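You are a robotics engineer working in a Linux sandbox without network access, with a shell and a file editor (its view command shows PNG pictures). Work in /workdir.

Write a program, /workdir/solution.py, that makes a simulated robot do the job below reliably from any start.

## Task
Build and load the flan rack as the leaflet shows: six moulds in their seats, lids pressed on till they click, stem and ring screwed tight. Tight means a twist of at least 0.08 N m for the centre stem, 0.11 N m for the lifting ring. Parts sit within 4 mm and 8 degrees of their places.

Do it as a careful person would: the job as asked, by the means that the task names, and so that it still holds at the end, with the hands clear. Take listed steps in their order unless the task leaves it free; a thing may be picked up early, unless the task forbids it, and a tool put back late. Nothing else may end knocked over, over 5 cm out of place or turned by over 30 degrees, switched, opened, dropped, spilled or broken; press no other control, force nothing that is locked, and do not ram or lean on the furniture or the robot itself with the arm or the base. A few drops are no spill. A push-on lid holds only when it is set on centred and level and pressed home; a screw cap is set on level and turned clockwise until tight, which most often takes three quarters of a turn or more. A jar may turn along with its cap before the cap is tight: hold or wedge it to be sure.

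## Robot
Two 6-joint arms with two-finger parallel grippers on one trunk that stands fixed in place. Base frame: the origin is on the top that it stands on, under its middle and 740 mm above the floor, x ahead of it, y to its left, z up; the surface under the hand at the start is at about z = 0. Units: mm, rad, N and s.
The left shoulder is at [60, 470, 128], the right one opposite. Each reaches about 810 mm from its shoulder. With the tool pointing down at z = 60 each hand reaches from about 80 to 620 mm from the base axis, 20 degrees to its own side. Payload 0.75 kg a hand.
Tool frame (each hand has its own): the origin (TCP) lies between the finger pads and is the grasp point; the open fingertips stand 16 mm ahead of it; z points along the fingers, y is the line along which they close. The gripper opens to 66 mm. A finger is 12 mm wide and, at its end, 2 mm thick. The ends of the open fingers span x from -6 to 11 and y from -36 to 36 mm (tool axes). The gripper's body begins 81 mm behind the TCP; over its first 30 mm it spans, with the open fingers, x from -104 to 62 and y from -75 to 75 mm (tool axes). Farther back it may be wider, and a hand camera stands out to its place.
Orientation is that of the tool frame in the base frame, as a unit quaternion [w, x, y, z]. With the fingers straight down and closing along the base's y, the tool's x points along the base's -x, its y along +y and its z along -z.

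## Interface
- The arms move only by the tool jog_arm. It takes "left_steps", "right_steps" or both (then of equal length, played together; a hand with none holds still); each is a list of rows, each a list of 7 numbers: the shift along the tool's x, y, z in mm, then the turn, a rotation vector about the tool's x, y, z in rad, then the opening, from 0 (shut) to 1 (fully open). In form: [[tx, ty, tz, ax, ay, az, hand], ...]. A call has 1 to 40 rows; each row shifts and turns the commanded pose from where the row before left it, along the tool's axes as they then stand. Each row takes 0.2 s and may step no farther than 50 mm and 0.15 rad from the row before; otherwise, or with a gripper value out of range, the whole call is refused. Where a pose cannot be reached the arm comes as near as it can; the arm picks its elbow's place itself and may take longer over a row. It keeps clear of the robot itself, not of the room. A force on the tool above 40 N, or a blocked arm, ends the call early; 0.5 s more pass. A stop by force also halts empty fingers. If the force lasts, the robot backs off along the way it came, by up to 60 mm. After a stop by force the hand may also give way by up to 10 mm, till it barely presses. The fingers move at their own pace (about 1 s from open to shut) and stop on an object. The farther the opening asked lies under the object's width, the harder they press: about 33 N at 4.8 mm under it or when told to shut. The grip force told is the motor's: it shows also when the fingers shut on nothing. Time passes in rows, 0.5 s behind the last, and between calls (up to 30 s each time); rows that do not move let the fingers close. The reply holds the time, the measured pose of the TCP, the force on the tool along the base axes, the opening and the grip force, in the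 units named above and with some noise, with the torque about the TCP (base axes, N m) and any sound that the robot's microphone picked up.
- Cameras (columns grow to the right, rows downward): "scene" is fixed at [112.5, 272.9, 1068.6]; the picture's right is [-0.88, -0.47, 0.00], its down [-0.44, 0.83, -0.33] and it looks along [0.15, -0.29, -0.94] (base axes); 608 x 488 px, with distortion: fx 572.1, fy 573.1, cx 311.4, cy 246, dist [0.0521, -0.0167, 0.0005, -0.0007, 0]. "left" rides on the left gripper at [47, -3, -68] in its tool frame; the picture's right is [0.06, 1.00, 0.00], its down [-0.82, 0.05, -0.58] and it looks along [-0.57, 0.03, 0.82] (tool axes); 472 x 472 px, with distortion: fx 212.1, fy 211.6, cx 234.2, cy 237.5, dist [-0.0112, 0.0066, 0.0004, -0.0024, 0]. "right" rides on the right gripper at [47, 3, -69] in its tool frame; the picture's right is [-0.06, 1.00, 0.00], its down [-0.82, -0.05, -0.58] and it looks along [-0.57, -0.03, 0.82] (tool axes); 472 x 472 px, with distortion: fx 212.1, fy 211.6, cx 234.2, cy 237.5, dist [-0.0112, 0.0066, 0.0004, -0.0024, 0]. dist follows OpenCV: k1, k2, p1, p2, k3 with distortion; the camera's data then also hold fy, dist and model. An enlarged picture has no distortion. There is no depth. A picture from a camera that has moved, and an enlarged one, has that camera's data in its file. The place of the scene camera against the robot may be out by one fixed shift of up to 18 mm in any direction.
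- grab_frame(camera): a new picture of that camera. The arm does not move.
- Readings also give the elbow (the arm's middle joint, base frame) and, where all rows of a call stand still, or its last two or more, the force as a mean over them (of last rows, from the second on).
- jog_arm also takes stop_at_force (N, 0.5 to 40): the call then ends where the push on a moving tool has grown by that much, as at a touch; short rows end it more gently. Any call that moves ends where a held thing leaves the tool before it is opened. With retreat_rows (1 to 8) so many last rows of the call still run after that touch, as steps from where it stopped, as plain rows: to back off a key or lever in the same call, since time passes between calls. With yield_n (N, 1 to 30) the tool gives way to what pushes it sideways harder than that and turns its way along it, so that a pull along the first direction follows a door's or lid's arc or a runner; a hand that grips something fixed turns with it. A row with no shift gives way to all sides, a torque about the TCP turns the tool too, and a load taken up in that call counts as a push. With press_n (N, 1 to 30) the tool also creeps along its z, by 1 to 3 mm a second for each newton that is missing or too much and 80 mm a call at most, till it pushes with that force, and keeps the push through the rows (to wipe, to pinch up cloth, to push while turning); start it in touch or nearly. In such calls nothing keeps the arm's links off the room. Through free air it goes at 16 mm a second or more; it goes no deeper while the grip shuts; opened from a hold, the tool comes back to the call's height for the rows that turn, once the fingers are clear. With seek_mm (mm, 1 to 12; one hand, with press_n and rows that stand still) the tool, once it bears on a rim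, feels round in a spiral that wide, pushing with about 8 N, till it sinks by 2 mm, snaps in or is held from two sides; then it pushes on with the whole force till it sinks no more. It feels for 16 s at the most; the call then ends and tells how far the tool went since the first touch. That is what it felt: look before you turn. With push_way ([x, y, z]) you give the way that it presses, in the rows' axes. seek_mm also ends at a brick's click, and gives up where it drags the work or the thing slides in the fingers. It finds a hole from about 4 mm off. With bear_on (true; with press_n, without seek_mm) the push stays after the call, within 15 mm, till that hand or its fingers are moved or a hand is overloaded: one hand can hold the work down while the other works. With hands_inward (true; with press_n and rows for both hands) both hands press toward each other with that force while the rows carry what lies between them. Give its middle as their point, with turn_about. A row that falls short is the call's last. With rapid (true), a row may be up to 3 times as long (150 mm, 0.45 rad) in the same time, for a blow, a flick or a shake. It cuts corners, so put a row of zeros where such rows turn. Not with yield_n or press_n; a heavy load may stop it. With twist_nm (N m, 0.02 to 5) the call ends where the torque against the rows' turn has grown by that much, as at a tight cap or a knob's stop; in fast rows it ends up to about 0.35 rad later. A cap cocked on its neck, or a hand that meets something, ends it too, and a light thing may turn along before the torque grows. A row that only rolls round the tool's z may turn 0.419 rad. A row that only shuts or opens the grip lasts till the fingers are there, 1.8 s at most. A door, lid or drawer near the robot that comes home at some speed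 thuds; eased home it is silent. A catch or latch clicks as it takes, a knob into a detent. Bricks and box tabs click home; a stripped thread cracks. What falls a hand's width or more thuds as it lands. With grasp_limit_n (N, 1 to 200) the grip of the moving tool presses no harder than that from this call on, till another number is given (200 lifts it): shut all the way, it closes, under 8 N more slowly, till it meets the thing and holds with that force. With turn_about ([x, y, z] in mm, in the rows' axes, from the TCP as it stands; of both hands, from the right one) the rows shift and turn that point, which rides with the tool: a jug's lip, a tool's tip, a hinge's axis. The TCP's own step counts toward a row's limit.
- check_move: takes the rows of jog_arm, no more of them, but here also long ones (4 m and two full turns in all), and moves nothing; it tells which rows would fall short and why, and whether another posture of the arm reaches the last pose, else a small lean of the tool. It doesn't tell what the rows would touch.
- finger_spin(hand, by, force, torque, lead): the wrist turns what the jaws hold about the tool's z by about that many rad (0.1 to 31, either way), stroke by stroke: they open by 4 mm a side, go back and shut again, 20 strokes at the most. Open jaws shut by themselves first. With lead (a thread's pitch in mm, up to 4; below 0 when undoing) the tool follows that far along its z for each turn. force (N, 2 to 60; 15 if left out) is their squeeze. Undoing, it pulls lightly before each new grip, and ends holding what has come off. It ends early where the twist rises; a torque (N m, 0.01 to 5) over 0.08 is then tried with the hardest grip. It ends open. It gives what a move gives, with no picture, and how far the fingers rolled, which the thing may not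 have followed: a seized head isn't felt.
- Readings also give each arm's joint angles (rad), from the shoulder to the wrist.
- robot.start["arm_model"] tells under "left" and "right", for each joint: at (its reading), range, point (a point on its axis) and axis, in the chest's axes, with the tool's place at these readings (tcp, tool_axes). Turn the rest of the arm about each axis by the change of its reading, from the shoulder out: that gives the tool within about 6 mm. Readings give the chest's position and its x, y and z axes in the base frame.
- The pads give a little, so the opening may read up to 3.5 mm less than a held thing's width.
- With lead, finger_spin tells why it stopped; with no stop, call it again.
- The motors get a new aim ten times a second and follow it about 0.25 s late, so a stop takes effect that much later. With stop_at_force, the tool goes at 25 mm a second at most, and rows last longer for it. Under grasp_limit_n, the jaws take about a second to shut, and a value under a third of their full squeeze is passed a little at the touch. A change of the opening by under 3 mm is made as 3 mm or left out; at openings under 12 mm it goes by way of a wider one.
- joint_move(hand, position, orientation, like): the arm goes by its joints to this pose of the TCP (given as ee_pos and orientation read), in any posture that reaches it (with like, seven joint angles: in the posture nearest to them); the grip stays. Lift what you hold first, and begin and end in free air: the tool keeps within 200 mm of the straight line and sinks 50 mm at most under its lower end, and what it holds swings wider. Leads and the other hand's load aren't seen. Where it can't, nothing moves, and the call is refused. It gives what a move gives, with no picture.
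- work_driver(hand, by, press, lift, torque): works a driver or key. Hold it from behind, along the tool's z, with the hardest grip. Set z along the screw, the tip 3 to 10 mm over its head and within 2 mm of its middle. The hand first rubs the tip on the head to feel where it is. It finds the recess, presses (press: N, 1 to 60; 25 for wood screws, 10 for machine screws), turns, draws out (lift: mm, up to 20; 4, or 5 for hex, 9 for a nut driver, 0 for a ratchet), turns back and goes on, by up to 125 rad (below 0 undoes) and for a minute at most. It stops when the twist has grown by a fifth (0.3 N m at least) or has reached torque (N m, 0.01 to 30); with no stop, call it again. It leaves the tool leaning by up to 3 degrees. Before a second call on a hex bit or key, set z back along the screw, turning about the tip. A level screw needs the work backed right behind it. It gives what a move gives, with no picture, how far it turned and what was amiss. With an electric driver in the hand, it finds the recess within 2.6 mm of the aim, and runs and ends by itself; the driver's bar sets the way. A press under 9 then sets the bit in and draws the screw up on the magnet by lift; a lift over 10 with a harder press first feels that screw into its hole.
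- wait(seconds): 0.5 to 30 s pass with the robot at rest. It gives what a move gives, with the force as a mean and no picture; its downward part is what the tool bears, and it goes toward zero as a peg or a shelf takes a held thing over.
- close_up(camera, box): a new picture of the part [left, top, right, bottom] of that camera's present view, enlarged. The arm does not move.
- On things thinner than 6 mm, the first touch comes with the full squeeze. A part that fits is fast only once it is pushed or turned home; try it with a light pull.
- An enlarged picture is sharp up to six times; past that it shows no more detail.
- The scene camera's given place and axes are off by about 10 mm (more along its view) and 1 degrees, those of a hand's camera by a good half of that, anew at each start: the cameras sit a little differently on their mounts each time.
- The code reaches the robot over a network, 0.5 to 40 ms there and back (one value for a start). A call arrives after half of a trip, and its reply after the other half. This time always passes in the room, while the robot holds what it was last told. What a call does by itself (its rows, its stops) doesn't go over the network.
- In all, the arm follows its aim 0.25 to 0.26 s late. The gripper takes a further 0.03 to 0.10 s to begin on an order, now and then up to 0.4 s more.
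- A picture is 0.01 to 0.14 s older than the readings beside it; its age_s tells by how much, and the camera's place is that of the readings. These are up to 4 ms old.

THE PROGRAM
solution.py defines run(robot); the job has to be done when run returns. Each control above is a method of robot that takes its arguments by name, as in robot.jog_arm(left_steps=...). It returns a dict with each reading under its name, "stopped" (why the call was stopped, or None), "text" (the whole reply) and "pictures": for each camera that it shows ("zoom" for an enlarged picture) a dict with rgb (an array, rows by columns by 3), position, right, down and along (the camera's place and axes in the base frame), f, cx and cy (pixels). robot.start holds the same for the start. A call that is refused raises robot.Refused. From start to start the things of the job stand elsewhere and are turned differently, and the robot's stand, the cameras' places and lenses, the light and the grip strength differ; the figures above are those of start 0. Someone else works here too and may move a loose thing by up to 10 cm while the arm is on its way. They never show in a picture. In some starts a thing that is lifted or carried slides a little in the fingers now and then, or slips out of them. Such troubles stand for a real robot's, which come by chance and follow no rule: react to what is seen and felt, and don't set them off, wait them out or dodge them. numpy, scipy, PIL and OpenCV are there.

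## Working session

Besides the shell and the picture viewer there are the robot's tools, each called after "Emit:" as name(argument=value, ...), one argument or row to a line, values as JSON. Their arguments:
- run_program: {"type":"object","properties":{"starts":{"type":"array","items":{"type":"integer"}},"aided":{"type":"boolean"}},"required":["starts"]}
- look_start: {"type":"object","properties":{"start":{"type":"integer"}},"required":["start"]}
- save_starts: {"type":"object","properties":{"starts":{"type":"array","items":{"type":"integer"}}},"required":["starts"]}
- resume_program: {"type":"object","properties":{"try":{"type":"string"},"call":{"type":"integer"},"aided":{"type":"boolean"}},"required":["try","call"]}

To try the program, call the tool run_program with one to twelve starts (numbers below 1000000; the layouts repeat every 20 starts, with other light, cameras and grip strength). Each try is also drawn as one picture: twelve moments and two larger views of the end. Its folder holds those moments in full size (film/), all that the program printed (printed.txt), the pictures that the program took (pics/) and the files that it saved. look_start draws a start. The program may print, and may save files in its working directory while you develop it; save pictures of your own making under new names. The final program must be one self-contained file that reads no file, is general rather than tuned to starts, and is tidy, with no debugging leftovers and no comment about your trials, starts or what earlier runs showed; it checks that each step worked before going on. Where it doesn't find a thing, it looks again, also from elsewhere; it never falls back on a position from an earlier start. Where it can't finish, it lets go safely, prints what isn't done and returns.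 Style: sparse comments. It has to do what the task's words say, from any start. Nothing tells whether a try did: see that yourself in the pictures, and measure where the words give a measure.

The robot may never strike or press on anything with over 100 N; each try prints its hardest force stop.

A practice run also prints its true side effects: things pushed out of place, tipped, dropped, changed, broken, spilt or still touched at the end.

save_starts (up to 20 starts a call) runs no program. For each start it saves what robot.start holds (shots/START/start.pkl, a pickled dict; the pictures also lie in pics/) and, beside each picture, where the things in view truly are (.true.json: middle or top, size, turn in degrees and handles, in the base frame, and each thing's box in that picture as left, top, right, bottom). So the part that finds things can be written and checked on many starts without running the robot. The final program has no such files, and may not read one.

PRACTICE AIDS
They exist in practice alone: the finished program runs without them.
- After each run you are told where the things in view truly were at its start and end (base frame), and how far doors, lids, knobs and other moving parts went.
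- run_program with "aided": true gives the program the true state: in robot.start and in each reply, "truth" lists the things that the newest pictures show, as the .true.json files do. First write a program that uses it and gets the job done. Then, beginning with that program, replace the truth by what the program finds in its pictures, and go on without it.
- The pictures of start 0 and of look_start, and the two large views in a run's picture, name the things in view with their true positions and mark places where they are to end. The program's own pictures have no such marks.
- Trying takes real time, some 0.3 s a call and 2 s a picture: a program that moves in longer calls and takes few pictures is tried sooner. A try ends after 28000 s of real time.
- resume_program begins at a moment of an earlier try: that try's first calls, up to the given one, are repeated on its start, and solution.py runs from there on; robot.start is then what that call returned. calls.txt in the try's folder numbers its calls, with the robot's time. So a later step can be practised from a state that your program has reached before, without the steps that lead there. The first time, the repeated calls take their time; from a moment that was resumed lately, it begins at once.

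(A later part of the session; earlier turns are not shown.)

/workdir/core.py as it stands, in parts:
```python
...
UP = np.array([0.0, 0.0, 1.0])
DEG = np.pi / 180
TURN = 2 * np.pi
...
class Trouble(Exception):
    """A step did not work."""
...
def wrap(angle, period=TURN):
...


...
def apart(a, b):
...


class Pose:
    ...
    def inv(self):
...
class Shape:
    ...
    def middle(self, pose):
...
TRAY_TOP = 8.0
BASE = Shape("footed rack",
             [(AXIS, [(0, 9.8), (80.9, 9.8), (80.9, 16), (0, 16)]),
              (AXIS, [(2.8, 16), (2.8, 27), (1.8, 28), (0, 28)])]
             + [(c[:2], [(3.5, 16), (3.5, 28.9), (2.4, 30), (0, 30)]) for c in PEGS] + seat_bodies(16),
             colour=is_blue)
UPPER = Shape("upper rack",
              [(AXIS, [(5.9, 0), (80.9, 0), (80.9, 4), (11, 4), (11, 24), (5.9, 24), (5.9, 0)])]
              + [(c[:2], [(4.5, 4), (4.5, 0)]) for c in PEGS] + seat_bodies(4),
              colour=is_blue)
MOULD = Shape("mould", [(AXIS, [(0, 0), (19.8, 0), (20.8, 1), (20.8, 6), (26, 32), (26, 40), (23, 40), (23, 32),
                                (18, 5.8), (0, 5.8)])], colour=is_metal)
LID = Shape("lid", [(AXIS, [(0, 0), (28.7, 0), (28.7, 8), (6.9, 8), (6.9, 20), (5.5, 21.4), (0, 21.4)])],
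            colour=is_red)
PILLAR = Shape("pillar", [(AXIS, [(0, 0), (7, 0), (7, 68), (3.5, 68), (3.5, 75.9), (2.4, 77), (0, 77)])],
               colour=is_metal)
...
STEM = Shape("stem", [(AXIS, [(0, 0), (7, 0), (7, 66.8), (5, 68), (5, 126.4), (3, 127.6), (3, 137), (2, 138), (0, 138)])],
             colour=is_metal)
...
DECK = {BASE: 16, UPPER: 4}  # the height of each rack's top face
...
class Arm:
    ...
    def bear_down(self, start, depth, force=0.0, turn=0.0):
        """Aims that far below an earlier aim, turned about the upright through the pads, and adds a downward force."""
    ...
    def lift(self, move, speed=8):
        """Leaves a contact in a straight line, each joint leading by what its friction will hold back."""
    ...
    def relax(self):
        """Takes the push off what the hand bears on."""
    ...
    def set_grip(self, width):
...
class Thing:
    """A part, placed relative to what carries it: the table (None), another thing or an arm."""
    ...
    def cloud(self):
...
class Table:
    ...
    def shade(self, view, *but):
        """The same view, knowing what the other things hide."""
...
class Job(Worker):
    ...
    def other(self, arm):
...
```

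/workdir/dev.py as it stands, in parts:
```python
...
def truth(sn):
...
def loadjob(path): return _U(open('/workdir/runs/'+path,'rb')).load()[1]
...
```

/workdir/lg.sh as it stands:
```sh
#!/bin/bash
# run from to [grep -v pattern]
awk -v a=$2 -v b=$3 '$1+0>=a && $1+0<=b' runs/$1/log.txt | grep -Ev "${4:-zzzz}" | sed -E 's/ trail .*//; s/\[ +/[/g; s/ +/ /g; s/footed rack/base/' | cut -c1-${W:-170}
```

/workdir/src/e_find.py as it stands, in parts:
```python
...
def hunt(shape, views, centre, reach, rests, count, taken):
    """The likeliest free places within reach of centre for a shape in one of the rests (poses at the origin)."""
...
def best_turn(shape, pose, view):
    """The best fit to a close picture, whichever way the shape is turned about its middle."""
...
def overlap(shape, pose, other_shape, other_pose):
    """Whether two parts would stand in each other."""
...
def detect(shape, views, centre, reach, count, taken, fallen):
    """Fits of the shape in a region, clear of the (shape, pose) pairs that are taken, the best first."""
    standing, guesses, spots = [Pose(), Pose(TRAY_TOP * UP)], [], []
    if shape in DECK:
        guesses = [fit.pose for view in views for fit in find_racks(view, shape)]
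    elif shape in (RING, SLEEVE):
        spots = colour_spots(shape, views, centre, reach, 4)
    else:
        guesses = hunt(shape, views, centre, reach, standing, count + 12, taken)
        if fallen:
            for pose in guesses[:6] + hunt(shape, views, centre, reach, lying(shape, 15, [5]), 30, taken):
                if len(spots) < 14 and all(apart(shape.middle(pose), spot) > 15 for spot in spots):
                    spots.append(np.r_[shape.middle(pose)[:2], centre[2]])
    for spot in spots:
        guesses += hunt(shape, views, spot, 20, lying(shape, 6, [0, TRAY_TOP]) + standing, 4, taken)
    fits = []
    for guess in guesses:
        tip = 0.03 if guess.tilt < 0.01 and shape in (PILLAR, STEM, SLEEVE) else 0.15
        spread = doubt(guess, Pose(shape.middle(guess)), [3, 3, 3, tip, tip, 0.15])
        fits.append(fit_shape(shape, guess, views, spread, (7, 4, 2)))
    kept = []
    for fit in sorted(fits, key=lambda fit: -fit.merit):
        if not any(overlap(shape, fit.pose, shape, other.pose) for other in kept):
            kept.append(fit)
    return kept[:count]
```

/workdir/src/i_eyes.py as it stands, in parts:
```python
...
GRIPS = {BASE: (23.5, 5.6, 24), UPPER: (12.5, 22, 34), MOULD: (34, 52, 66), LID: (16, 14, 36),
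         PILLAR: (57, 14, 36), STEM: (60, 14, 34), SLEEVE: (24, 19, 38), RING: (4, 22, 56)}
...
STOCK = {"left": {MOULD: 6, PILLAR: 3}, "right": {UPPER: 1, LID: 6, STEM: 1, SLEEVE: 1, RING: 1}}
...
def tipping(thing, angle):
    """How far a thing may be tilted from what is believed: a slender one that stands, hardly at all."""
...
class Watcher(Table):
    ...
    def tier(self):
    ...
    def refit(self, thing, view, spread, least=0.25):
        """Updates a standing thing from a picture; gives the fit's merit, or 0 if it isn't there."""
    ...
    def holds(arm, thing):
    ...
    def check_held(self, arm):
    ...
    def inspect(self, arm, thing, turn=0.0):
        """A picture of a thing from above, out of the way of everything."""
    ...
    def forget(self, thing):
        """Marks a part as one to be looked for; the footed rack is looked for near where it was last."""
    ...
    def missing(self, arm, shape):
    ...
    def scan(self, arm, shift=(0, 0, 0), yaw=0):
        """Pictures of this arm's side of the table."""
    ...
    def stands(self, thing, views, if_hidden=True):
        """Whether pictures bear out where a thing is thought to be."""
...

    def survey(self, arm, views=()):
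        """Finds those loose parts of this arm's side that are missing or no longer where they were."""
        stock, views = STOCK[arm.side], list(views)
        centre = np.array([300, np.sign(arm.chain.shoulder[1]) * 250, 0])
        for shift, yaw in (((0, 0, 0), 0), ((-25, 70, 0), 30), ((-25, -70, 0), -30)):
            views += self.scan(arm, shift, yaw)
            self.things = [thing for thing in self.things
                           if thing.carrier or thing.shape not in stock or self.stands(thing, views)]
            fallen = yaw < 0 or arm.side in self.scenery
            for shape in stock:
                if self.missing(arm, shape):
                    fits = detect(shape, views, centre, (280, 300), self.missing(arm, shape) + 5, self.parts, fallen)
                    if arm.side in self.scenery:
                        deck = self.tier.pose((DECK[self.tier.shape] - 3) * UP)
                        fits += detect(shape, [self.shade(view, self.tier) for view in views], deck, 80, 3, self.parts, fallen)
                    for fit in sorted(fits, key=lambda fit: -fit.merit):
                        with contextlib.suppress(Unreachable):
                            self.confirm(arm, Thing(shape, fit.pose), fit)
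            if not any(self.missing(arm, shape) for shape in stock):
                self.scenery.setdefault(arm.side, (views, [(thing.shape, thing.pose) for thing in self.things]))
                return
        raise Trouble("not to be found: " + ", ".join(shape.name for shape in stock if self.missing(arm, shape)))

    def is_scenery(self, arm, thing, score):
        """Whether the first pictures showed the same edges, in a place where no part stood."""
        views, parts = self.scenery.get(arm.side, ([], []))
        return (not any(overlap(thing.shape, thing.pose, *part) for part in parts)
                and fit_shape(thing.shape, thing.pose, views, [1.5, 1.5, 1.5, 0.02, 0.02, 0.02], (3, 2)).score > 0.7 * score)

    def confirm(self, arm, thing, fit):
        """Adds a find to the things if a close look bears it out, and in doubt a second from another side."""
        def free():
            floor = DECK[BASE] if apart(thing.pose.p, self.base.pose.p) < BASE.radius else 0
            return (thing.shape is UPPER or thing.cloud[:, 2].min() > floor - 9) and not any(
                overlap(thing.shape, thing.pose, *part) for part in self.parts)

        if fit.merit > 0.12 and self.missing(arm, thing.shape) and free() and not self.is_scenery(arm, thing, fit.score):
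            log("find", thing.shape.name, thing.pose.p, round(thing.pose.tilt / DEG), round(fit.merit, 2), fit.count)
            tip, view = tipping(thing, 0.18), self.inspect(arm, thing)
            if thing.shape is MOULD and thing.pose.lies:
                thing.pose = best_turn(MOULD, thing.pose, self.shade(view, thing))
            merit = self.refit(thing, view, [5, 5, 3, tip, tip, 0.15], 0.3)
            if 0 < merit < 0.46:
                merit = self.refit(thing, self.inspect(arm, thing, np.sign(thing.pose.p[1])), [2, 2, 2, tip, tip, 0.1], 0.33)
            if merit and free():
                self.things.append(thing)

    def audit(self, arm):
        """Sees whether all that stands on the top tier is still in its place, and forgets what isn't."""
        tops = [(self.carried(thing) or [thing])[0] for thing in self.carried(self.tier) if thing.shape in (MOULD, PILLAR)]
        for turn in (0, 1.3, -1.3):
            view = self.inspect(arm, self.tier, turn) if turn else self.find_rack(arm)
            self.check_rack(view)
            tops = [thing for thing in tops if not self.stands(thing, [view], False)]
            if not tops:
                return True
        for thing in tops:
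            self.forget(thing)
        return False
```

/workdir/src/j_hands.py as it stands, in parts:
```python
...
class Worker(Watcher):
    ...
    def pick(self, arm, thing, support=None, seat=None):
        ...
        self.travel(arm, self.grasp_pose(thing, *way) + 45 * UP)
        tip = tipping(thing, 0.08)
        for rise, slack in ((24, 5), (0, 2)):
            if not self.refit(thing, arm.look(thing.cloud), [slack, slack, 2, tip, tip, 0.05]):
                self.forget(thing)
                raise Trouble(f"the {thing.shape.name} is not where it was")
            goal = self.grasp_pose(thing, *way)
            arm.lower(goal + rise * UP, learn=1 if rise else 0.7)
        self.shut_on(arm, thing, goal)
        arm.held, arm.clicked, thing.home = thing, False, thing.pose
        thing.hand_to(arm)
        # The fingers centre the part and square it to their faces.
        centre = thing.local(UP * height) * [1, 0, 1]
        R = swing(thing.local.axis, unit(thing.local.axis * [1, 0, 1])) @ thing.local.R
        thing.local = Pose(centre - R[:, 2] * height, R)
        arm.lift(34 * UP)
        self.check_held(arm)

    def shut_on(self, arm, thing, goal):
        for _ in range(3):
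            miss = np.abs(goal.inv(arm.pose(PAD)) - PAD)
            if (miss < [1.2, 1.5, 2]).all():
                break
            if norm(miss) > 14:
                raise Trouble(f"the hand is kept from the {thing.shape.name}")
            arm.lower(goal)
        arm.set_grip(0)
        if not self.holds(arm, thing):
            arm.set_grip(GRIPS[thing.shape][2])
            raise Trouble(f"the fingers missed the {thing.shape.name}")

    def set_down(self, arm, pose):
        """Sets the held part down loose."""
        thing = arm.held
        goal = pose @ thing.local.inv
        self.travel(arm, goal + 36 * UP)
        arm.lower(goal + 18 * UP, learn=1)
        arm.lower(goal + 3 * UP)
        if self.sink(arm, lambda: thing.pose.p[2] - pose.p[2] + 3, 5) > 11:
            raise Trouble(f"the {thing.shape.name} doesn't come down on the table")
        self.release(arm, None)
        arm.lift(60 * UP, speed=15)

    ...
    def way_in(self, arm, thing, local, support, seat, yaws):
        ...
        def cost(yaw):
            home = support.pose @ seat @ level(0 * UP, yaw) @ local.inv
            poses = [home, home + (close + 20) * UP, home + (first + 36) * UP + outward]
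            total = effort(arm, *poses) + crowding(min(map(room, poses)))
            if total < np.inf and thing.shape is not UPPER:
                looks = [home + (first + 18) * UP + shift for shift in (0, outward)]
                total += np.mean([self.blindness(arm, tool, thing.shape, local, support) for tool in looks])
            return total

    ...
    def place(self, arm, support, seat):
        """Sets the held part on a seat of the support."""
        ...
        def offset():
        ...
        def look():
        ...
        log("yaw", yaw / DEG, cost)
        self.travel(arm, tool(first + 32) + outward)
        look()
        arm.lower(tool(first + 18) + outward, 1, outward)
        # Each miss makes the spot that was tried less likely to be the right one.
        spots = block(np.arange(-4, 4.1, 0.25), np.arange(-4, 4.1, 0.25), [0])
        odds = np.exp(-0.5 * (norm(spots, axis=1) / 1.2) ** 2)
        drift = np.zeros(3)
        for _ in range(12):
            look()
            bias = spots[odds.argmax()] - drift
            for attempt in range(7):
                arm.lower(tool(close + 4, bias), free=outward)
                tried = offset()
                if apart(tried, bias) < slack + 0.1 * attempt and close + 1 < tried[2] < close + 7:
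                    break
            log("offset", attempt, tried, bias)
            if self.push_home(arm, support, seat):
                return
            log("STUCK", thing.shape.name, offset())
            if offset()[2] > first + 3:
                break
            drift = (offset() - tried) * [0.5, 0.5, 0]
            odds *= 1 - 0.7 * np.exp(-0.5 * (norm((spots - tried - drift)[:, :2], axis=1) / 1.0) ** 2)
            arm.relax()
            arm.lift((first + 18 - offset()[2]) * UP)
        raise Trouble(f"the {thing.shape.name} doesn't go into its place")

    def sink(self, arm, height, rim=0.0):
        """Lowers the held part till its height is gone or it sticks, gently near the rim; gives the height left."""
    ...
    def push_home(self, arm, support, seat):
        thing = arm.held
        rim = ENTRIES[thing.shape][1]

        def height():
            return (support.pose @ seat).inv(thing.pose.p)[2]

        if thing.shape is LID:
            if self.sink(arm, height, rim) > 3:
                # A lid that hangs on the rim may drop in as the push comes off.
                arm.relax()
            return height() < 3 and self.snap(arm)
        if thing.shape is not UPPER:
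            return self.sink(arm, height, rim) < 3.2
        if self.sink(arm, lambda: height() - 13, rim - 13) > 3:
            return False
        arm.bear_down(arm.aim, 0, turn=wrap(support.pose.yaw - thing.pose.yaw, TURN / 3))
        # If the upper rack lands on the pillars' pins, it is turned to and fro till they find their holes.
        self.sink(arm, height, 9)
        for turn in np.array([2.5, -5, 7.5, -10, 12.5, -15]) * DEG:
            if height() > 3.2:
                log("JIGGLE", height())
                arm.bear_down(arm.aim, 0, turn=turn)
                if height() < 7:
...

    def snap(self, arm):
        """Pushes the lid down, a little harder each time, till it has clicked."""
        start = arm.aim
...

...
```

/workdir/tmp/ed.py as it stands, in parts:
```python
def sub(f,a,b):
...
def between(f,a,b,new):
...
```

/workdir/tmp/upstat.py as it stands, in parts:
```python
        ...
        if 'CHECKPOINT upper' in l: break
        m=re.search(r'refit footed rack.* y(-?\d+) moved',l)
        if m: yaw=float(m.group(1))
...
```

```bash
cd /workdir; grep -n -E "TROUBLE|stopped in row.*force" runs/032_start221/log.txt | cut -c1-200; for r in 032_start221; do grep -B7 -E "TROUBLE" runs/$r/log.txt | sed -E 's/ trail .*//; s/\[ +/[/g; s/ +/ /g; s/footed rack/base/' | cut -c1-160; done
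```

```text
727: 750 TROUBLE Unreachable("the left arm can't get there")
735: 757 TROUBLE Unreachable("the left arm can't get there")
909: 921   > jog_arm {} [206.0, 41.3, 150.3] [2.4, 5.2, 4.8] [-0.16, -0.07, -0.07] 12.5 stops so far: 1, the hardest at 40 N | stopped in row 3 (right hand): the force on the tool passed its limit at 
939: 936 TROUBLE Trouble('the lid has turned in the fingers')
947: 940 TROUBLE Unreachable("the right arm can't get there")
 744 lower left [314.1 391.7 53.3] miss [-1.0 -0.4 0.1] [0.2 -0.0 -0.2]
 746 lift left [0.0 0.0 34.0] miss [-0.4 -0.7 2.3]
 747 held mould 0.63/414 pad [1.6 0.1 10.5] axis [-20.4 0.2] moved [0.5 -0.0 0.2] [0.1 -0.0 -0.3] open 51.2
 747 yaw 315.0 5.667563254987508
 748 travel left [184.0 -53.0 171.4] t159.1 y15 miss [-6.1 1.0 -3.3] room 26 t=1256
 749 held mould 0.54/414 pad [1.6 0.1 10.5] axis [-20.4 0.2] moved [0.0 -0.0 -0.1] [0.0 0.0 -0.0] open 51.2
 750 refit upper rack 0.52/284 [217.8 0.1 85.8] t0.0 y59 moved [0.6 -0.2 1.3] [-0.0 0.0 -0.0]
 750 TROUBLE Unreachable("the left arm can't get there")
 752 lift left [0.0 0.0 65.3] miss [-3.5 5.6 -22.0]
 753 travel left [198.7 70.1 236.2] t136.0 y-71 miss [-3.0 4.9 8.7] room 30 t=1267
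 754 refit upper rack 0.63/432 [217.5 0.3 85.0] t0.0 y59 moved [-0.3 0.2 0.5] [-0.0 -0.0 0.0]
 754 yaw 315.0 14.05585523657436
 755 travel left [184.3 -53.0 171.3] t159.1 y16 miss [-7.4 -1.9 22.0] room 30 t=1274
 756 held mould 0.57/415 pad [1.6 0.1 10.5] axis [-20.5 0.2] moved [0.0 0.1 0.0] [-0.0 0.0 0.1] open 51.2
 757 refit upper rack 0.59/317 [218.1 0.3 85.7] t0.0 y59 moved [0.5 -0.0 1.2] [-0.0 0.0 -0.0]
 757 TROUBLE Unreachable("the left arm can't get there")
--
 932 sink 3.5 3.0 2.5 6
 933 > jog_arm {} [206.9, 42.3, 150.0] [1.6, 5.5, 1.1] [0.16, 0.05, -0.01] 12.5 stops so far: 1, the hardest at 40 N
 933 STUCK lid [2.0 -0.3 3.1]
 934 > jog_arm {} [207.0, 42.2, 150.1] [1.7, 3.7, 1.0] [0.12, 0.03, -0.05] 12.5 stops so far: 1, the hardest at 40 N
 935 > jog_arm {} [207.5, 42.1, 173.5] [-3.0, -9.0, -2.3] [0.05, 0.0, 0.03] 12.5 stops so far: 1, the hardest at 40 N
 935 lift right [0.0 0.0 20.8] miss [0.5 0.0 2.7]
 936 held lid SLID 0.57/144 pad [1.9 0.0 7.3] axis [-0.0 -0.1] moved [-1.0 0.1 0.0] [-0.6 -3.7 -5.6] open 12.5
 936 TROUBLE Trouble('the lid has turned in the fingers')
 937 > jog_arm {} [209.2, 41.4, 173.3] [1.5, 6.4, 1.4] [0.08, 0.03, -0.07] 12.5 stops so far: 1, the hardest at 40 N
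 938 > jog_arm {} [209.2, 41.2, 214.7] [-2.8, -8.6, -2.2] [0.05, 0.01, 0.09] 12.5 stops so far: 1, the hardest at 40 N
 938 lift right [0.0 0.0 55.5] miss [-0.2 0.3 -14.0]
 939 > jog_arm {} [224.7, -35.2, 231.1] [2.9, 8.0, 1.7] [-0.11, -0.03, 0.06] 12.5 stops so far: 1, the hardest at 40 N
 939 travel right [210.9 -42.0 237.5] t146.0 y72 miss [-1.5 1.3 -3.9] room 30 t=1550
 940 refit upper rack 0.52/256 [216.4 0.4 84.1] t0.0 y60 moved [-0.7 0.3 -0.4] [0.0 -0.0 0.0]
 940 yaw 0.0 inf
 940 TROUBLE Unreachable("the right arm can't get there")
```

```bash
cd /workdir; W=170 ./lg.sh 032_start221 900 935 'sink' | head -60; W=150 ./lg.sh 032_start221 757 775 'sink' | head -30; sed -n 1,114p src/f_chain.py
```

```text
 900 held lid 0.49/142 pad [2.3 0.1 8.9] axis [-9.2 -1.0] moved [-0.1 0.2 -0.0] [-0.7 -0.2 0.5] open 12.5
 901 refit upper rack 0.49/97 [217.3 0.4 84.5] t0.0 y60 moved [0.3 0.2 -0.0] [-0.0 0.0 0.1]
 901 refit mould WEAK 0.15/21 [194.4 39.6 89.5] t0.0 y-45 moved [0.1 -0.1 -0.0] [-0.0 0.0 0.0]
 902 lower right [193.2 38.7 158.4] miss [1.0 0.9 -3.7] [-0.3 0.1 -0.0]
 903 lower right [193.2 38.7 158.4] miss [0.3 -0.3 -3.6] [-0.4 0.0 -0.2]
 904 lower right [193.2 38.7 158.4] miss [0.1 -0.2 -2.5] [-0.3 -0.0 0.2]
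 904 offset 2 [1.1 -1.6 6.0] [0.8 -1.5 0.0]
 910 press 3 [194.2 37.5 142.4] [2.8, 8.3, 10.7]
 911 press 6 [194.3 37.1 142.2] [-1.6, -4.0, 7.1]
 912 press 9 [194.3 37.1 142.1] [0.4, 3.6, 13.5]
 913 press 12 [194.3 37.0 141.7] [1.8, 5.0, 16.4]
 914 press 15 [194.4 37.0 141.6] [2.4, 7.7, 21.7]
 915 press 18 [194.3 36.7 141.5] [-1.2, -3.2, 19.2]
 916 press 21 [194.4 36.7 141.5] [-2.4, -4.6, 21.2]
 917 press 24 [194.4 36.7 141.3] [0.3, 1.1, 25.5]
 918 press 27 [194.3 36.5 140.7] [-1.4, -0.8, 27.7]
 919 press 30 [194.3 36.3 140.5] [-0.5, 6.2, 33.2]
 920 press 33 [194.2 36.1 139.8] [-0.2, 5.9, 34.8]
 921 > jog_arm {} [206.0, 41.3, 150.3] [2.4, 5.2, 4.8] [-0.16, -0.07, -0.07] 12.5 stops so far: 1, the hardest at 40 N | stopped in row 3 (right hand): the force on the t
 921 press 36 [194.0 37.0 141.1] [2.4, 5.2, 4.8]
 921 STUCK lid [1.7 -2.1 1.5]
 922 > jog_arm {} [205.3, 40.8, 150.7] [4.1, 11.3, 2.4] [-0.08, -0.05, 0.05] 12.5 stops so far: 1, the hardest at 40 N
 923 > jog_arm {} [204.6, 40.2, 173.8] [-2.2, -5.0, -3.8] [0.1, -0.08, 0.05] 12.5 stops so far: 1, the hardest at 40 N
 923 lift right [0.0 0.0 22.2] miss [-0.7 -0.5 0.9]
 924 held lid SLID 0.59/151 pad [1.9 0.1 7.3] axis [-3.7 0.3] moved [-1.9 -0.4 -1.4] [1.4 -5.5 1.1] open 12.5
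 925 refit upper rack 0.51/92 [217.1 0.1 84.4] t0.0 y60 moved [-0.2 -0.3 -0.1] [-0.0 0.0 0.2]
 925 refit mould WEAK 0.28/27 [194.2 39.5 89.4] t0.0 y-45 moved [0.3 0.1 0.0] [0.0 0.0 -0.0]
 926 > jog_arm {} [206.0, 44.4, 157.3] [2.8, 10.7, 3.1] [-0.04, 0.06, -0.06] 12.5 stops so far: 1, the hardest at 40 N
 926 lower right [194.2 40.7 156.5] miss [-1.0 0.2 1.9] [0.7 0.4 0.0]
 927 > jog_arm {} [206.3, 44.4, 157.7] [2.8, 9.1, 2.7] [-0.09, 0.05, -0.02] 12.5 stops so far: 1, the hardest at 40 N
 927 lower right [194.2 40.7 156.5] miss [-0.7 0.2 2.3] [0.4 0.1 -0.2]
 928 > jog_arm {} [206.9, 44.1, 157.2] [1.7, 9.1, 3.4] [-0.07, 0.08, -0.08] 12.5 stops so far: 1, the hardest at 40 N
 928 lower right [194.2 40.7 156.5] miss [-0.1 -0.1 1.8] [0.2 -0.0 -0.4]
 928 offset 2 [0.6 0.9 10.3] [0.7 1.0 0.0]
 929 > jog_arm {} [206.8, 44.0, 150.8] [1.9, 10.4, 7.7] [-0.24, 0.05, -0.08] 12.5 stops so far: 1, the hardest at 40 N
 930 > jog_arm {} [206.5, 43.6, 150.5] [3.7, 9.7, 8.7] [-0.24, 0.13, -0.06] 12.5 stops so far: 1, the hardest at 40 N
 931 > jog_arm {} [206.7, 42.4, 150.4] [-2.0, -3.7, 1.0] [0.18, 0.03, -0.07] 12.5 stops so far: 1, the hardest at 40 N
 932 > jog_arm {} [206.9, 42.3, 149.9] [-3.0, -5.4, 3.3] [0.27, -0.06, -0.07] 12.5 stops so far: 1, the hardest at 40 N
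 933 > jog_arm {} [206.9, 42.3, 150.0] [1.6, 5.5, 1.1] [0.16, 0.05, -0.01] 12.5 stops so far: 1, the hardest at 40 N
 933 STUCK lid [2.0 -0.3 3.1]
 934 > jog_arm {} [207.0, 42.2, 150.1] [1.7, 3.7, 1.0] [0.12, 0.03, -0.05] 12.5 stops so far: 1, the hardest at 40 N
 935 > jog_arm {} [207.5, 42.1, 173.5] [-3.0, -9.0, -2.3] [0.05, 0.0, 0.03] 12.5 stops so far: 1, the hardest at 40 N
 935 lift right [0.0 0.0 20.8] miss [0.5 0.0 2.7]
 757 refit upper rack 0.59/317 [218.1 0.3 85.7] t0.0 y59 moved [0.5 -0.0 1.2] [-0.0 0.0 -0.0]
 757 TROUBLE Unreachable("the left arm can't get there")
 759 lift left [0.0 0.0 26.5] miss [-5.0 7.9 18.9]
 760 travel left [310.5 303.7 89.5] t159.1 y31 miss [-3.2 -8.4 3.6] room 30 t=1284
 761 lower left [310.5 303.7 71.5] miss [-1.6 -2.2 7.0] [-1.6 -1.1 0.3]
 762 lower left [310.5 303.7 56.5] miss [-0.4 0.0 -0.1] [-0.0 0.0 -0.3]
 769 lift left [0.0 0.0 60.0] miss [-1.8 0.1 2.1]
 770 travel left [214.0 9.4 229.6] t172.0 y-41 miss [-5.3 7.2 9.1] room 30 t=1301
 771 refit upper rack 0.67/537 [217.7 0.6 84.9] t0.0 y59 moved [-0.3 0.4 0.4] [-0.0 0.0 0.1]
 772 travel left [313.0 304.0 97.7] t166.5 y-14 miss [-4.0 -2.7 0.4] room 29 t=1306
 773 refit mould 0.63/431 [313.0 304.6 8.8] t0.3 y30 moved [-0.2 0.5 0.4] [0.2 0.3 -0.0]
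 774 lower left [313.0 304.4 77.2] miss [-1.4 3.5 -1.5] [0.5 0.6 -0.4]
 775 refit mould 0.65/432 [313.0 304.7 8.8] t0.3 y30 moved [0.0 0.0 -0.0] [-0.0 -0.0 -0.0]


# ---------------------------------------------------------------- kinematics

JOINTS = [0, 1, 3, 4, 5, 6]
WRIST = -200 * UP  # in the tool's frame
# How far off the readings may be: joint zeros, sag, foot, camera place and camera axes.
ERROR_SPREAD = np.r_[1.0 * DEG, 0.5 * DEG, 0.5 * DEG, [2.5 * DEG] * 3, [0.4 * DEG] * 3, 8, 8, 4, [4] * 3, [0.5 * DEG] * 3]
SIGHTING_SPREAD = np.array([0.25, 0.25, 0.3, 0.003, 0.003, 0.002])


def reported_pose(reading, side):
    w, x, y, z = reading[side + "_orientation"]
    return Pose(reading[side + "_ee_pos"], Rotation.from_quat([x, y, z, w]).as_matrix())


class Chain:
    """One arm's geometry, as the readings have it and with the errors that calibration finds."""

    def __init__(self, start, side):
        model = start["arm_model"][side]
        chest = np.array(start["chest position"], float)
        self.home = np.array(model["at"])[JOINTS]
        self.limits = np.array(model["range"])[JOINTS]
        self.points = np.array(model["point"])[JOINTS] + chest
        self.axes = unit(np.array(model["axis"])[JOINTS])
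        self.tool = Pose(model["tcp"] + chest, Rotation.from_matrix(np.array(model["tool_axes"]).T).as_matrix())
        self.shoulder = self.points[1]
        self.lens = View(start["pictures"][side])
        self.told_mount = self.tool.inv @ self.lens.told
        self.errors = np.zeros(len(ERROR_SPREAD))

    def told(self, q):
        """The tool's pose as the readings would give it, and its motion per joint."""
        R, p = np.eye(3), np.zeros(3)
        axes, points = np.zeros((6, 3)), np.zeros((6, 3))
        for i in range(6):
            axes[i], points[i] = R @ self.axes[i], R @ self.points[i] + p
            turn = rot(axes[i] * (q[i] - self.home[i]))
            R, p = turn @ R, turn @ (p - points[i]) + points[i]
        tool = Pose(p, R) @ self.tool
        return tool, np.vstack([np.cross(axes, tool.p - points).T, axes.T])

    def true(self, q, errors=None):
        errors = self.errors if errors is None else errors
        bent = q + errors[:6]
        bent[[1, 2, 4]] -= errors[6:9] * self.told(q)[1][2, [1, 2, 4]] / 500
        tool, motion = self.told(bent)
        return tool + errors[9:12], motion

    def mount(self, errors=None):
        return self.told_mount.moved((self.errors if errors is None else errors)[12:])

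    def refine(self, pose, q):
        """Sharpens the coarse joint readings with the finer reading of the pose."""
        told, motion = self.told(q)
        weighted = motion.T * ([1 / 0.05 ** 2] * 3 + [1 / 0.0005 ** 2] * 3)
        return q + np.linalg.solve(weighted @ motion + np.eye(6) / 0.003 ** 2, weighted @ pose.minus(told))

    def solve(self, goal, q):
        for _ in range(16):
            pose, motion = self.true(q)
            miss = goal.minus(pose)
            if norm(miss[:3]) < 0.01 and norm(miss[3:]) < 5e-5:
                return q
            step = np.linalg.solve(motion + 1e-9 * np.eye(6), miss)
            q = q + step * min(1, 0.4 / np.abs(step).max())
        return None

    def reach(self, goal, margin=1):
        """Joint angles for a true pose, with the elbow up and room to spare, or None."""
        if norm(goal(WRIST) - self.shoulder) > 630:
            return None
        turn = wrap(bearing(goal(WRIST) - self.shoulder) - bearing(self.tool.p - self.shoulder))
        q = np.array([self.home[0] + turn * self.axes[0][2], 0.3, 1.2, 0, 1.4, 0])
        seed = self.true(q)[0]
        q[5] = rotvec(goal.R.T @ (swing(seed.axis, goal.axis) @ seed.R))[2] * -1
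        q = self.solve(goal, q)
        if q is None:
            return None
        q[5] = wrap(q[5])
        return q if self.spare(q) > 0.02 + 0.1 * margin else None

    def elbow(self, wrist):
        upper_arm, forearm = norm(self.points[2] - self.shoulder), norm(self.points[4] - self.points[2])
        span, out = norm(wrist - self.shoulder), unit(wrist - self.shoulder)
        along = (upper_arm ** 2 - forearm ** 2 + span ** 2) / (2 * span)
        return self.shoulder + along * out + np.sqrt(max(upper_arm ** 2 - along ** 2, 0)) * unit(UP - out[2] * out)

    def spare(self, q):
        return np.r_[q - self.limits[:, 0], self.limits[:, 1] - q, q[2] - 0.3, 1.9 - abs(q[3]), q[4] - 0.15].min()

    def calibrate(self, sightings, fingers, known=None):
        """Finds the errors from the footed rack's and the fingers' poses in the camera; gives the rack's pose."""
        first = known or self.true(sightings[0][0])[0] @ self.mount() @ sightings[0][1]
        turns = [(self.true(q)[0] @ self.mount() @ seen).yaw - first.yaw for q, seen in sightings]
        turns = [turn - wrap(turn, TURN / 3) for turn in turns]

        def rack(x, turn=0.0):
            return level([*(first.p[:2] + x[:2]), 0], first.yaw + x[2] / 100 + turn)

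        def misses(x):
            errors = x[3:] * ERROR_SPREAD
            mount = self.mount(errors)
            views = [(self.true(q, errors)[0] @ mount @ seen).minus(rack(x, turn)) / SIGHTING_SPREAD
                     for (q, seen), turn in zip(sightings, turns)]
            grip = (mount @ fingers).minus(Pose()) / [0.25, 0.2, 0.3, 0.02, 0.02, 0.004]
            return np.r_[np.ravel(views), grip, x[3:], x[:3] / (0.5 if known else 100)]

        x = least_squares(misses, np.r_[np.zeros(3), self.errors / ERROR_SPREAD], max_nfev=4).x
        best = least_squares(misses, x, loss="cauchy", f_scale=3, max_nfev=12)
        self.errors = best.x[3:] * ERROR_SPREAD
        fitting = np.abs(best.fun[:6 * len(sightings)]).reshape(-1, 6).max(1) < 6
        return rack(best.x), fitting
```

```bash
cd /workdir; mkdir -p tmp/src032; cp src/*.py tmp/src032/; cat > tmp/e33.py <<'E'
from tmp.ed import *
H='src/j_hands.py';I='src/i_eyes.py';F='src/e_find.py'
sub(H,"""        self.shut_on(arm, thing, goal)
        arm.held, arm.clicked""","""        if not self.shut_on(arm, thing, goal):
            self.forget(thing)
            raise Trouble(f"the fingers missed the {thing.shape.name}")
        arm.held, arm.clicked""")
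sub(H,"""        arm.set_grip(0)
        if not self.holds(arm, thing):
            arm.set_grip(GRIPS[thing.shape][2])
            raise Trouble(f"the fingers missed the {thing.shape.name}")
""","""        arm.set_grip(0)
        return self.holds(arm, thing)
""")
sub(H,"""        self.shut_on(arm, thing, goal)
        arm.bear_down(arm.aim, 4)""","""        if not self.shut_on(arm, thing, goal):
            raise Trouble(f"the fingers missed the {thing.shape.name}")
        arm.bear_down(arm.aim, 4)""")
sub(H,"pose.p[2] + 3, 5) > 11:","pose.p[2] + 3, 5) > 18:")
sub(H,"home + (first + 36) * UP + outward]","home + (first + 45) * UP + outward]")
sub(H,"""        for _ in range(12):
            look()""","""        for _ in range(6 if thing.shape is UPPER else 12):
            look()""")
sub(H,"""            if offset()[2] > first + 3:
                break
            drift = (offset() - tried) * [0.5, 0.5, 0]
""","""            if not close - 25 < offset()[2] < first + 3:
                break
            drift = np.clip(offset() - tried, -1.4, 1.4) * [0.5, 0.5, 0]
""")
between(H,"        if self.sink(arm, lambda: height() - 13, rim - 13) > 3:","    def snap(",
'''        if self.sink(arm, lambda: height() - 15, rim - 15) > 3:
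            return False
        # Where the upper rack lands on the pillars' pins, it is raised and turned a little.
        for turn in np.array([0, 0, 1.5, -1.5, 3, -3]) * DEG:
            self.check_held(arm)
            for _ in range(4):
                miss = wrap(support.pose.yaw + turn - thing.pose.yaw, TURN / 3)
                log("PINS", turn / DEG, round(miss / DEG, 1), (support.pose @ seat).inv(thing.pose.p))
                if abs(miss) > 0.4 * DEG:
                    arm.bear_down(arm.aim, 0, turn=miss)
            if self.sink(arm, height, 9) < 3.2:
                return True
            log("JIGGLE", height())
            arm.relax()
            arm.lift(max(15 - height(), 3) * UP, speed=3)
        return False

''')
# survey: doubtful finds wait
between(I,"    def survey(self, arm, views=()):","    def is_scenery(",
'''    def survey(self, arm, views=()):
        """Finds those loose parts of this arm's side that are missing or no longer where they were."""
        stock, views = STOCK[arm.side], list(views)
        for shift, yaw in (((0, 0, 0), 0), ((-25, 70, 0), 30), ((-25, -70, 0), -30)):
            views += self.scan(arm, shift, yaw)
            self.things = [thing for thing in self.things
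                           if thing.carrier or thing.shape not in stock or self.stands(thing, views)]
            for shape in stock:
                if self.missing(arm, shape):
                    self.seek(arm, shape, views, thorough=yaw < 0 or arm.side in self.scenery)
            if not any(self.missing(arm, shape) for shape in stock):
                self.scenery.setdefault(arm.side, (views, [(thing.shape, thing.pose) for thing in self.things]))
                return
        raise Trouble("not to be found: " + ", ".join(shape.name for shape in stock if self.missing(arm, shape)))

    def seek(self, arm, shape, views, thorough):
        """Adds the parts of one kind that pictures show; if thorough, also fallen ones and, last of all, faint ones."""
        centre = np.array([300, np.sign(arm.chain.shoulder[1]) * 250, 0])
        fits = detect(shape, views, centre, (280, 300), self.missing(arm, shape) + 5, self.parts, thorough)
        if arm.side in self.scenery:
            deck = self.tier.pose((DECK[self.tier.shape] - 3) * UP)
            fits += detect(shape, [self.shade(view, self.tier) for view in views], deck, 80, 3, self.parts, thorough)
        faint = []
        for fit in sorted(fits, key=lambda fit: -fit.merit):
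            thing = Thing(shape, fit.pose)
            if fit.merit > 0.12 and self.wanted(arm, thing) and not self.is_scenery(arm, thing, fit.score):
                log("find", thing.shape.name, thing.pose.p, round(thing.pose.tilt / DEG), round(fit.merit, 2), fit.count)
                with contextlib.suppress(Unreachable):
                    merit = self.confirm(arm, thing)
                    if merit > 0.37 and self.wanted(arm, thing):
                        self.things.append(thing)
                    elif merit and thorough:
                        faint.append((merit, thing))
        for _, thing in sorted(faint, key=lambda find: -find[0]):
            if self.wanted(arm, thing):
                self.things.append(thing)

    def wanted(self, arm, thing):
        """Whether such a part is missing and there is room for it in that place."""
        floor = DECK[BASE] if apart(thing.pose.p, self.base.pose.p) < BASE.radius else 0
        return (self.missing(arm, thing.shape) and (thing.shape is UPPER or thing.cloud[:, 2].min() > floor - 9)
                and not any(overlap(thing.shape, thing.pose, *part) for part in self.parts))

''')
between(I,"    def confirm(self, arm, thing, fit):","    def audit(",
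'''    def confirm(self, arm, thing):
        """The merit of a find in a close look, and in doubt in a second from another side."""
        tip, view = tipping(thing, 0.18), self.inspect(arm, thing)
        if thing.shape is MOULD and thing.pose.lies:
            thing.pose = best_turn(MOULD, thing.pose, self.shade(view, thing))
        merit = self.refit(thing, view, [5, 5, 3, tip, tip, 0.15], 0.3)
        if not 0 < merit < 0.46:
            return merit
        second = self.refit(thing, self.inspect(arm, thing, np.sign(thing.pose.p[1])), [2, 2, 2, tip, tip, 0.1], 0.33)
        return second and (merit + second) / 2

''')
sub(F,"""        guesses = hunt(shape, views, centre, reach, standing, count + 12, taken)
        if fallen:
            for pose in guesses[:6] + hunt(""","""        guesses = hunt(shape, views, centre, reach, standing, count + 12, taken)
        if fallen:
            for pose in guesses[:6] + hunt(""")
E
cat tmp/ed.py; python3 -m tmp.e33 && ./build.sh && python3 -c "import core"
python3 - <<'E'
import re,glob
# mean merit of first/second close looks in first surveys, for true and false finds
for d in sorted(glob.glob('/workdir/runs/032_*')+glob.glob('/workdir/runs/030_*')):
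    L=[l for l in open(d+'/log.txt') if ' travel ' not in l]
    out=[]
    for i,l in enumerate(L):
        if ' find ' in l:
            ms=[]
            for k in (1,2):
                n=re.search(r'refit (\D+?) +(?:WEAK )?([\d.]+)/(\d+) \[(.*?)\] t([\d.]+)',L[i+k]) if i+k<len(L) else None
                if not n: break
                s,c=float(n.group(2)),int(n.group(3));ms.append(round(s*c/(c+30),2));last=n
            if ms and sum(ms)/len(ms)<0.43: out.append(f"{last.group(1)}{ms}@{'%.0f,%.0f'%tuple(map(float,last.group(4).split()[:2]))}t{float(last.group(5)):.0f}")
    print(d[-12:],*out)
E
```

```text
def sub(f,a,b):
    p='/workdir/src/'+f;s=open(p).read();assert s.count(a)==1,(f,a,s.count(a));open(p,'w').write(s.replace(a,b))
def between(f,a,b,new):
    p='/workdir/src/'+f;s=open(p).read();assert s.count(a)==1,(a,s.count(a));i=s.index(a);j=s.index(b,i);open(p,'w').write(s[:i]+new+s[j:])
030_start121 lid[0.4, 0.41]@455,-339t0 lid[0.39, 0.39]@457,-459t14 lid[0.36, 0.39]@466,-456t13
030_start123 pillar[0.09]@180,-75t91 pillar[0.12]@157,68t93 pillar[0.2, 0.04]@231,-13t1 pillar[0.24]@211,95t92 pillar[0.09]@174,-77t91 pillar[0.12]@160,73t100 pillar[0.19, 0.02]@235,-18t0 pillar[0.24]@210,95t89 pillar[0.1]@209,12t88 pillar[0.15]@210,-3t97 pillar[0.1]@149,31t96 pillar[0.22]@212,95t100 pillar[0.04]@210,5t91 pillar[0.03]@210,-4t90 pillar[0.05]@276,-22t90 pillar[0.22]@212,95t101 pillar[0.04]@210,4t99 pillar[0.04]@207,-8t95 pillar[0.05]@277,-23t89 pillar[0.22]@211,95t101 pillar[0.07]@171,63t106 pillar[0.05]@278,-32t86 pillar[0.22]@212,95t101 pillar[0.07]@168,64t104 pillar[0.09]@227,7t96 pillar[0.05]@296,-6t93 pillar[0.22]@212,95t101 pillar[0.07]@158,67t104 pillar[0.09]@227,7t96 pillar[0.05]@298,-9t92 pillar[0.22]@212,95t101 pillar[0.05]@210,-9t98 pillar[0.03]@290,-4t88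 pillar[0.07]@170,66t98 pillar[0.25]@210,94t87 pillar[0.16]@164,-74t85 pillar[0.11]@284,3t89 pillar[0.06]@225,7t95 pillar[0.25, 0.26]@210,94t90 pillar[0.16]@164,-73t91 pillar[0.12]@284,1t95 pillar[0.07]@227,7t94 pillar[0.25]@210,94t89 pillar[0.06]@270,-40t96 pillar[0.17]@166,-74t91 pillar[0.16]@216,5t1 pillar[0.25, 0.22]@210,96t89 pillar[0.1]@209,4t0 pillar[0.1]@225,8t86 pillar[0.17]@167,-71t93 pillar[0.25, 0.24]@210,96t88 pillar[0.09]@211,6t0 pillar[0.1]@225,8t90 pillar[0.18]@167,-73t91 pillar[0.24]@210,92t90 pillar[0.09]@178,-82t90 pillar[0.2]@207,9t0 pillar[0.07]@298,-13t90 pillar[0.23]@210,92t90 pillar[0.02]@167,5t1 pillar[0.05]@225,-58t2 pillar[0.24]@210,92t91 pillar[0.13]@144,112t90 pillar[0.06]@212,-9t89 pillar[0.03]@166,5t1 pillar[0.2]@210,94t90 pillar[0.07]@209,13t88 pillar[0.1]@151,34t90 pillar[0.04]@226,-58t1
030_start125 lid[0.38, 0.37]@494,-365t10 lid[0.38, 0.38]@444,-247t1 stem[0.37, 0.36]@436,-179t0 mould[0.05]@258,-50t82 mould[0.16]@410,302t89 mould[0.05]@255,-53t77 mould[0.13]@543,256t98 mould[0.02]@208,-78t75 mould[0.02]@207,-77t75 mould[0.05]@248,-74t74 mould[0.05]@244,-76t74 mould[0.14]@541,255t90 mould[0.02]@289,-85t77 mould[0.02]@288,-84t88 mould[0.12]@402,307t83 mould[0.23]@562,294t83 mould[0.19]@399,305t100
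030_start127 lid[0.4, 0.42]@522,-276t0 stem[0.42, 0.16]@526,-216t82 stem[0.39, 0.39]@535,-230t99 stem[0.08]@16,44t1 stem[0.17]@71,-536t2 stem[0.15]@94,-573t102 stem[0.11]@94,-566t86 stem[0.03]@76,-540t1 stem[0.12]@88,-566t73 stem[0.12]@75,-542t0 stem[0.09]@38,-534t2
030_start130 mould[0.22]@551,250t6 lid[0.41, 0.42]@417,-384t12 lid[0.42, 0.42]@442,-262t1 stem[0.16]@204,-536t89 stem[0.08]@328,-48t91 stem[0.17]@207,-536t90 stem[0.08]@268,-12t98 stem[0.03]@72,5t89 stem[0.07]@325,-50t96
030_start133 lid[0.4, 0.39]@455,-398t0
030_start201 mould[0.41, 0.4]@222,396t0 mould[0.43, 0.42]@218,307t0 lid[0.4, 0.4]@453,-341t1 lid[0.4, 0.37]@454,-461t14
030_start204 lid[0.38, 0.4]@474,-395t9 lid[0.43, 0.42]@437,-260t1
030_start209 lid[0.4, 0.41]@548,-415t11 lid[0.42, 0.4]@503,-297t1
030_start212 lid[0.4, 0.43]@459,-426t10
030_start216 lid[0.42, 0.41]@464,-295t1
030_start219 mould[0.44, 0.35]@227,445t0 mould[0.43, 0.4]@322,443t0 mould[0.25]@550,199t8 mould[0.45, 0.4]@320,355t0
032_start220
032_start221 lid[0.41, 0.43]@452,-339t0 lid[0.4, 0.41]@454,-459t14
032_start224 mould[0.2]@550,249t8
032_start225 mould[0.41, 0.44]@232,370t0 lid[0.36, 0.4]@493,-366t10 lid[0.41, 0.41]@444,-245t1
032_start226
032_start230 pillar[0.32, 0.28]@546,240t2 pillar[0.26, 0.1]@538,187t5 pillar[0.33, 0.32]@323,290t1
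032_start231 lid[0.43, 0.41]@431,-338t1 sleeve[0.41, 0.33]@465,-137t98 ring[0.39, 0.36]@243,-118t89
032_start232 lid[0.37, 0.4]@458,-427t10
032_start233
032_start236
032_start238
032_start239 mould[0.19]@545,193t4 pillar[0.3, 0.28]@542,203t4 pillar[0.39, 0.4]@541,178t84Traceback (most recent call last):
  File "<frozen runpy>", line 203, in _run_module_as_main
  File "<frozen runpy>", line 88, in _run_code
  File "/workdir/tmp/e33.py", line 3, in <module>
    sub(H,"""        self.shut_on(arm, thing, goal)
    ~~~^^^^^^^^^^^^^^^^^^^^^^^^^^^^^^^^^^^^^^^^^^^^
            arm.held, arm.clicked""","""        if not self.shut_on(arm, thing, goal):
            ^^^^^^^^^^^^^^^^^^^^^^^^^^^^^^^^^^^^^^^^^^^^^^^^^^^^^^^^^^^^^^^^^^^^^^^^^^
                self.forget(thing)
                ^^^^^^^^^^^^^^^^^^
                raise Trouble(f"the fingers missed the {thing.shape.name}")
                ^^^^^^^^^^^^^^^^^^^^^^^^^^^^^^^^^^^^^^^^^^^^^^^^^^^^^^^^^^^
            arm.held, arm.clicked""")
            ^^^^^^^^^^^^^^^^^^^^^^^^^
  File "/workdir/tmp/ed.py", line 2, in sub
    p='/workdir/src/'+f;s=open(p).read();assert s.count(a)==1,(f,a,s.count(a));open(p,'w').write(s.replace(a,b))
                          ~~~~^^^
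FileNotFoundError: [Errno 2] No such file or directory: '/workdir/src/src/j_hands.py'
```

```bash
cd /workdir; sed -i "s#H='src/j_hands.py';I='src/i_eyes.py';F='src/e_find.py'#H='j_hands.py';I='i_eyes.py';F='e_find.py'#" tmp/e33.py; python3 -m tmp.e33 && ./build.sh && python3 -c "import core"; cat > tmp/lay.py <<'E'
from dev import *
for s in range(20):
    T=truth(s)
    if s==0: print(sorted({t['name'] for t in T}))
    o=[]
    for key in ('leaflet','basin','tub','bin'):
        for t in T:
            if key in t['name']: o.append(f"{key}{t['centre']}{t.get('size')} {t.get('turn',t.get('turn_deg',''))}");break
    P=[t for t in T if any(k in t['name'] for k in ('mould','pillar','stem','sleeve','ring','rack','trivet')) and 'leaflet' not in t['name'] and 'tray' not in t['name']]
    mid=[t for t in P if t['centre'][1]>-235]
    b=max(mid,key=lambda t:t['centre'][0]);pl=max((t['centre'][0] for t in P if 'pillar' in t['name']),default=0);ml=max((t['centre'][0] for t in P if 'flan mould' in t['name'] and 'lid' not in t['name']),default=0)
    print(s,*o,'| back',b['name'][:8],b['centre'][:2],'pillar',pl,'mould',ml)
E
python3 -m tmp.lay | cut -c1-220
```

```text
['flan mould', 'footed flan rack', 'mould lid', 'pillar', 'stem sleeve', 'upper flan rack']
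0 | back flan mou [470.0, 365.0] pillar 465.0 mould 470.0
1 | back upper fl [424.0, -6.0] pillar 405.0 mould 412.0
2 | back stem sle [532.0, -197.0] pillar 465.0 mould 470.0
3 | back flan mou [470.0, 415.0] pillar 465.0 mould 470.0
4 | back flan mou [420.0, 465.0] pillar 415.0 mould 420.0
5 | back flan mou [420.0, 447.0] pillar 410.0 mould 420.0
6 | back flan mou [470.0, 415.0] pillar 465.0 mould 470.0
7 | back upper fl [470.0, -63.0] pillar 453.0 mould 470.0
8 | back flan mou [470.0, 465.0] pillar 465.0 mould 470.0
9 | back flan mou [470.0, 415.0] pillar 465.0 mould 470.0
10 | back flan mou [420.0, 465.0] pillar 415.0 mould 420.0
11 | back stem sle [467.0, -127.0] pillar 415.0 mould 420.0
12 | back stem sle [496.0, -207.0] pillar 415.0 mould 420.0
13 | back flan mou [481.0, 204.0] pillar 417.0 mould 481.0
14 | back flan mou [470.0, 415.0] pillar 465.0 mould 470.0
15 | back pillar [461.0, 289.0] pillar 461.0 mould 460.0
16 | back flan mou [470.0, 415.0] pillar 375.0 mould 470.0
17 | back upper fl [418.0, 17.0] pillar 408.0 mould 411.0
18 | back flan mou [470.0, 327.0] pillar 465.0 mould 470.0
19 | back upper fl [423.0, -45.0] pillar 414.0 mould 420.0
```

```bash
cd /workdir; grep -A4 "find pillar \[3" runs/032_start230/log.txt | cut -c1-150; cat > tmp/e34.py <<'E'
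from tmp.ed import *
H='j_hands.py';I='i_eyes.py';F='e_find.py'
between(I,"    def wanted(self, arm, thing):","    def is_scenery(",
'''    def wanted(self, arm, thing):
        """Whether such a part is missing and could be in that place."""
        x, y, _ = thing.shape.middle(thing.pose)
        rows = [other.home.p[0] for other in self.things if other.shape is MOULD]
        # The leaflet's pictures and edges, a little behind the last row of moulds, look much like parts.
        if len(rows) > 4 and x > max(rows) + 100 and y > -260:
            return False
        floor = DECK[BASE] if apart(thing.pose.p, self.base.pose.p) < BASE.radius else 0
        return (self.missing(arm, thing.shape) and (thing.shape is UPPER or thing.cloud[:, 2].min() > floor - 9)
                and not any(overlap(thing.shape, thing.pose, *part) for part in self.parts))

''')
sub(I,"if merit > 0.37 and","if merit > 0.34 and")
sub(F,"standing, guesses, spots = [Pose(), Pose(TRAY_TOP * UP)], [], []","standing, guesses, spots = [Pose(TRAY_TOP * UP), Pose()], [], []")
sub(F,"        guesses = hunt(shape, views, centre, reach, standing, count + 12, taken)\n","        guesses = [pose for rest in standing for pose in hunt(shape, views, centre, reach, [rest], count + 10, taken)]\n")
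E
python3 -m tmp.e34 && ./build.sh; cat > tmp/detall.py <<'E'
from dev import *
import time,sys,core
for d in sorted(glob.glob('runs/032_*')):
    j=loadjob(d[5:]+'/ck_prepare.pkl')
    V,parts=j.scenery['left'];V=V[:10]
    taken=[p for p in parts if p[0] is MOULD]
    F=detect(PILLAR,V,np.array([300,250,0]),(280,300),8,taken,False)
    V,parts=j.scenery['right'];V=V[:10]
    G=detect(STEM,V,np.array([300,-250,0]),(280,300),6,[p for p in parts if p[0] in (LID,UPPER)],False)
    s=lambda f:'%.0f,%.0f,%.0f:%.2f'%(*f.pose.p,f.merit)
    print(d[-3:],*map(s,F[:5]),'|',*map(s,G[:2]))
E
python3 -m tmp.detall
```

```text
  62 find pillar [322.2 292.7  -1.1] 1 0.27 170
  63 travel left [312.9 299.2 183.8] t172.0 y-34 miss [ 2.6 -0.7  0.9] room 30 t=87
  64 refit pillar  0.39/172 [323.0 289.7  -1.8] t0.5 y1 moved [ 0.8 -2.9 -0.7] [ 0.9 -1.0  0.7]
  65 travel left [312.6 285.0 183.1] t172.0 y23 miss [-1.9  2.3 -1.4] room 30 t=91
  66 refit pillar  0.37/173 [323.1 290.2  -1.3] t0.8 y1 moved [0.1 0.5 0.5] [ 0.4 -0.3  0.1]
220 285,195,8:0.61 375,196,8:0.58 465,197,8:0.56 472,186,-1:0.31 465,403,-1:0.30 | 502,-279,7:0.41 576,-63,-2:0.25
221 308,218,8:0.47 218,219,10:0.44 398,214,9:0.42 560,175,8:0.28 416,419,8:0.28 | 439,-274,9:0.49 526,-138,7:0.31
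224 234,290,10:0.46 414,291,9:0.41 324,290,8:0.36 553,232,0:0.35 541,148,0:0.28 | 448,-181,8:0.45 521,-112,5:0.33
225 326,281,8:0.45 416,280,8:0.42 236,282,9:0.42 555,212,8:0.34 190,405,-1:0.19 | 434,-177,9:0.34 553,-151,1:0.29
226 464,254,9:0.49 284,249,12:0.46 374,252,11:0.44 458,238,10:0.25 576,249,9:0.24 | 481,-205,8:0.53 489,-208,1:0.39
230 412,289,9:0.49 233,289,8:0.47 322,290,9:0.40 556,233,-0:0.40 575,145,8:0.24 | 421,-170,9:0.44 574,-109,-1:0.38
231 230,294,9:0.55 410,296,9:0.52 320,295,9:0.47 547,211,0:0.46 523,210,1:0.39 | 447,-168,8:0.44 533,-149,1:0.31
232 230,243,9:0.57 320,243,9:0.54 410,244,9:0.51 532,230,10:0.34 535,244,8:0.30 | 432,-221,9:0.42 549,-80,9:0.25
233 233,241,9:0.44 414,234,9:0.43 323,237,9:0.34 543,220,-0:0.30 562,207,7:0.27 | 425,-225,7:0.53 550,-67,-2:0.27
236 381,244,9:0.58 291,243,9:0.57 471,244,9:0.52 371,228,8:0.27 470,229,0:0.26 | 497,-218,8:0.51 507,-210,4:0.35
238 278,242,7:0.46 459,242,4:0.44 368,241,8:0.38 567,200,8:0.35 467,229,-0:0.27 | 475,-223,7:0.50 571,-111,7:0.32
239 228,269,8:0.48 409,266,6:0.43 543,202,9:0.41 318,268,7:0.41 548,177,-1:0.25 | 421,-189,8:0.43 514,-172,9:0.28
```

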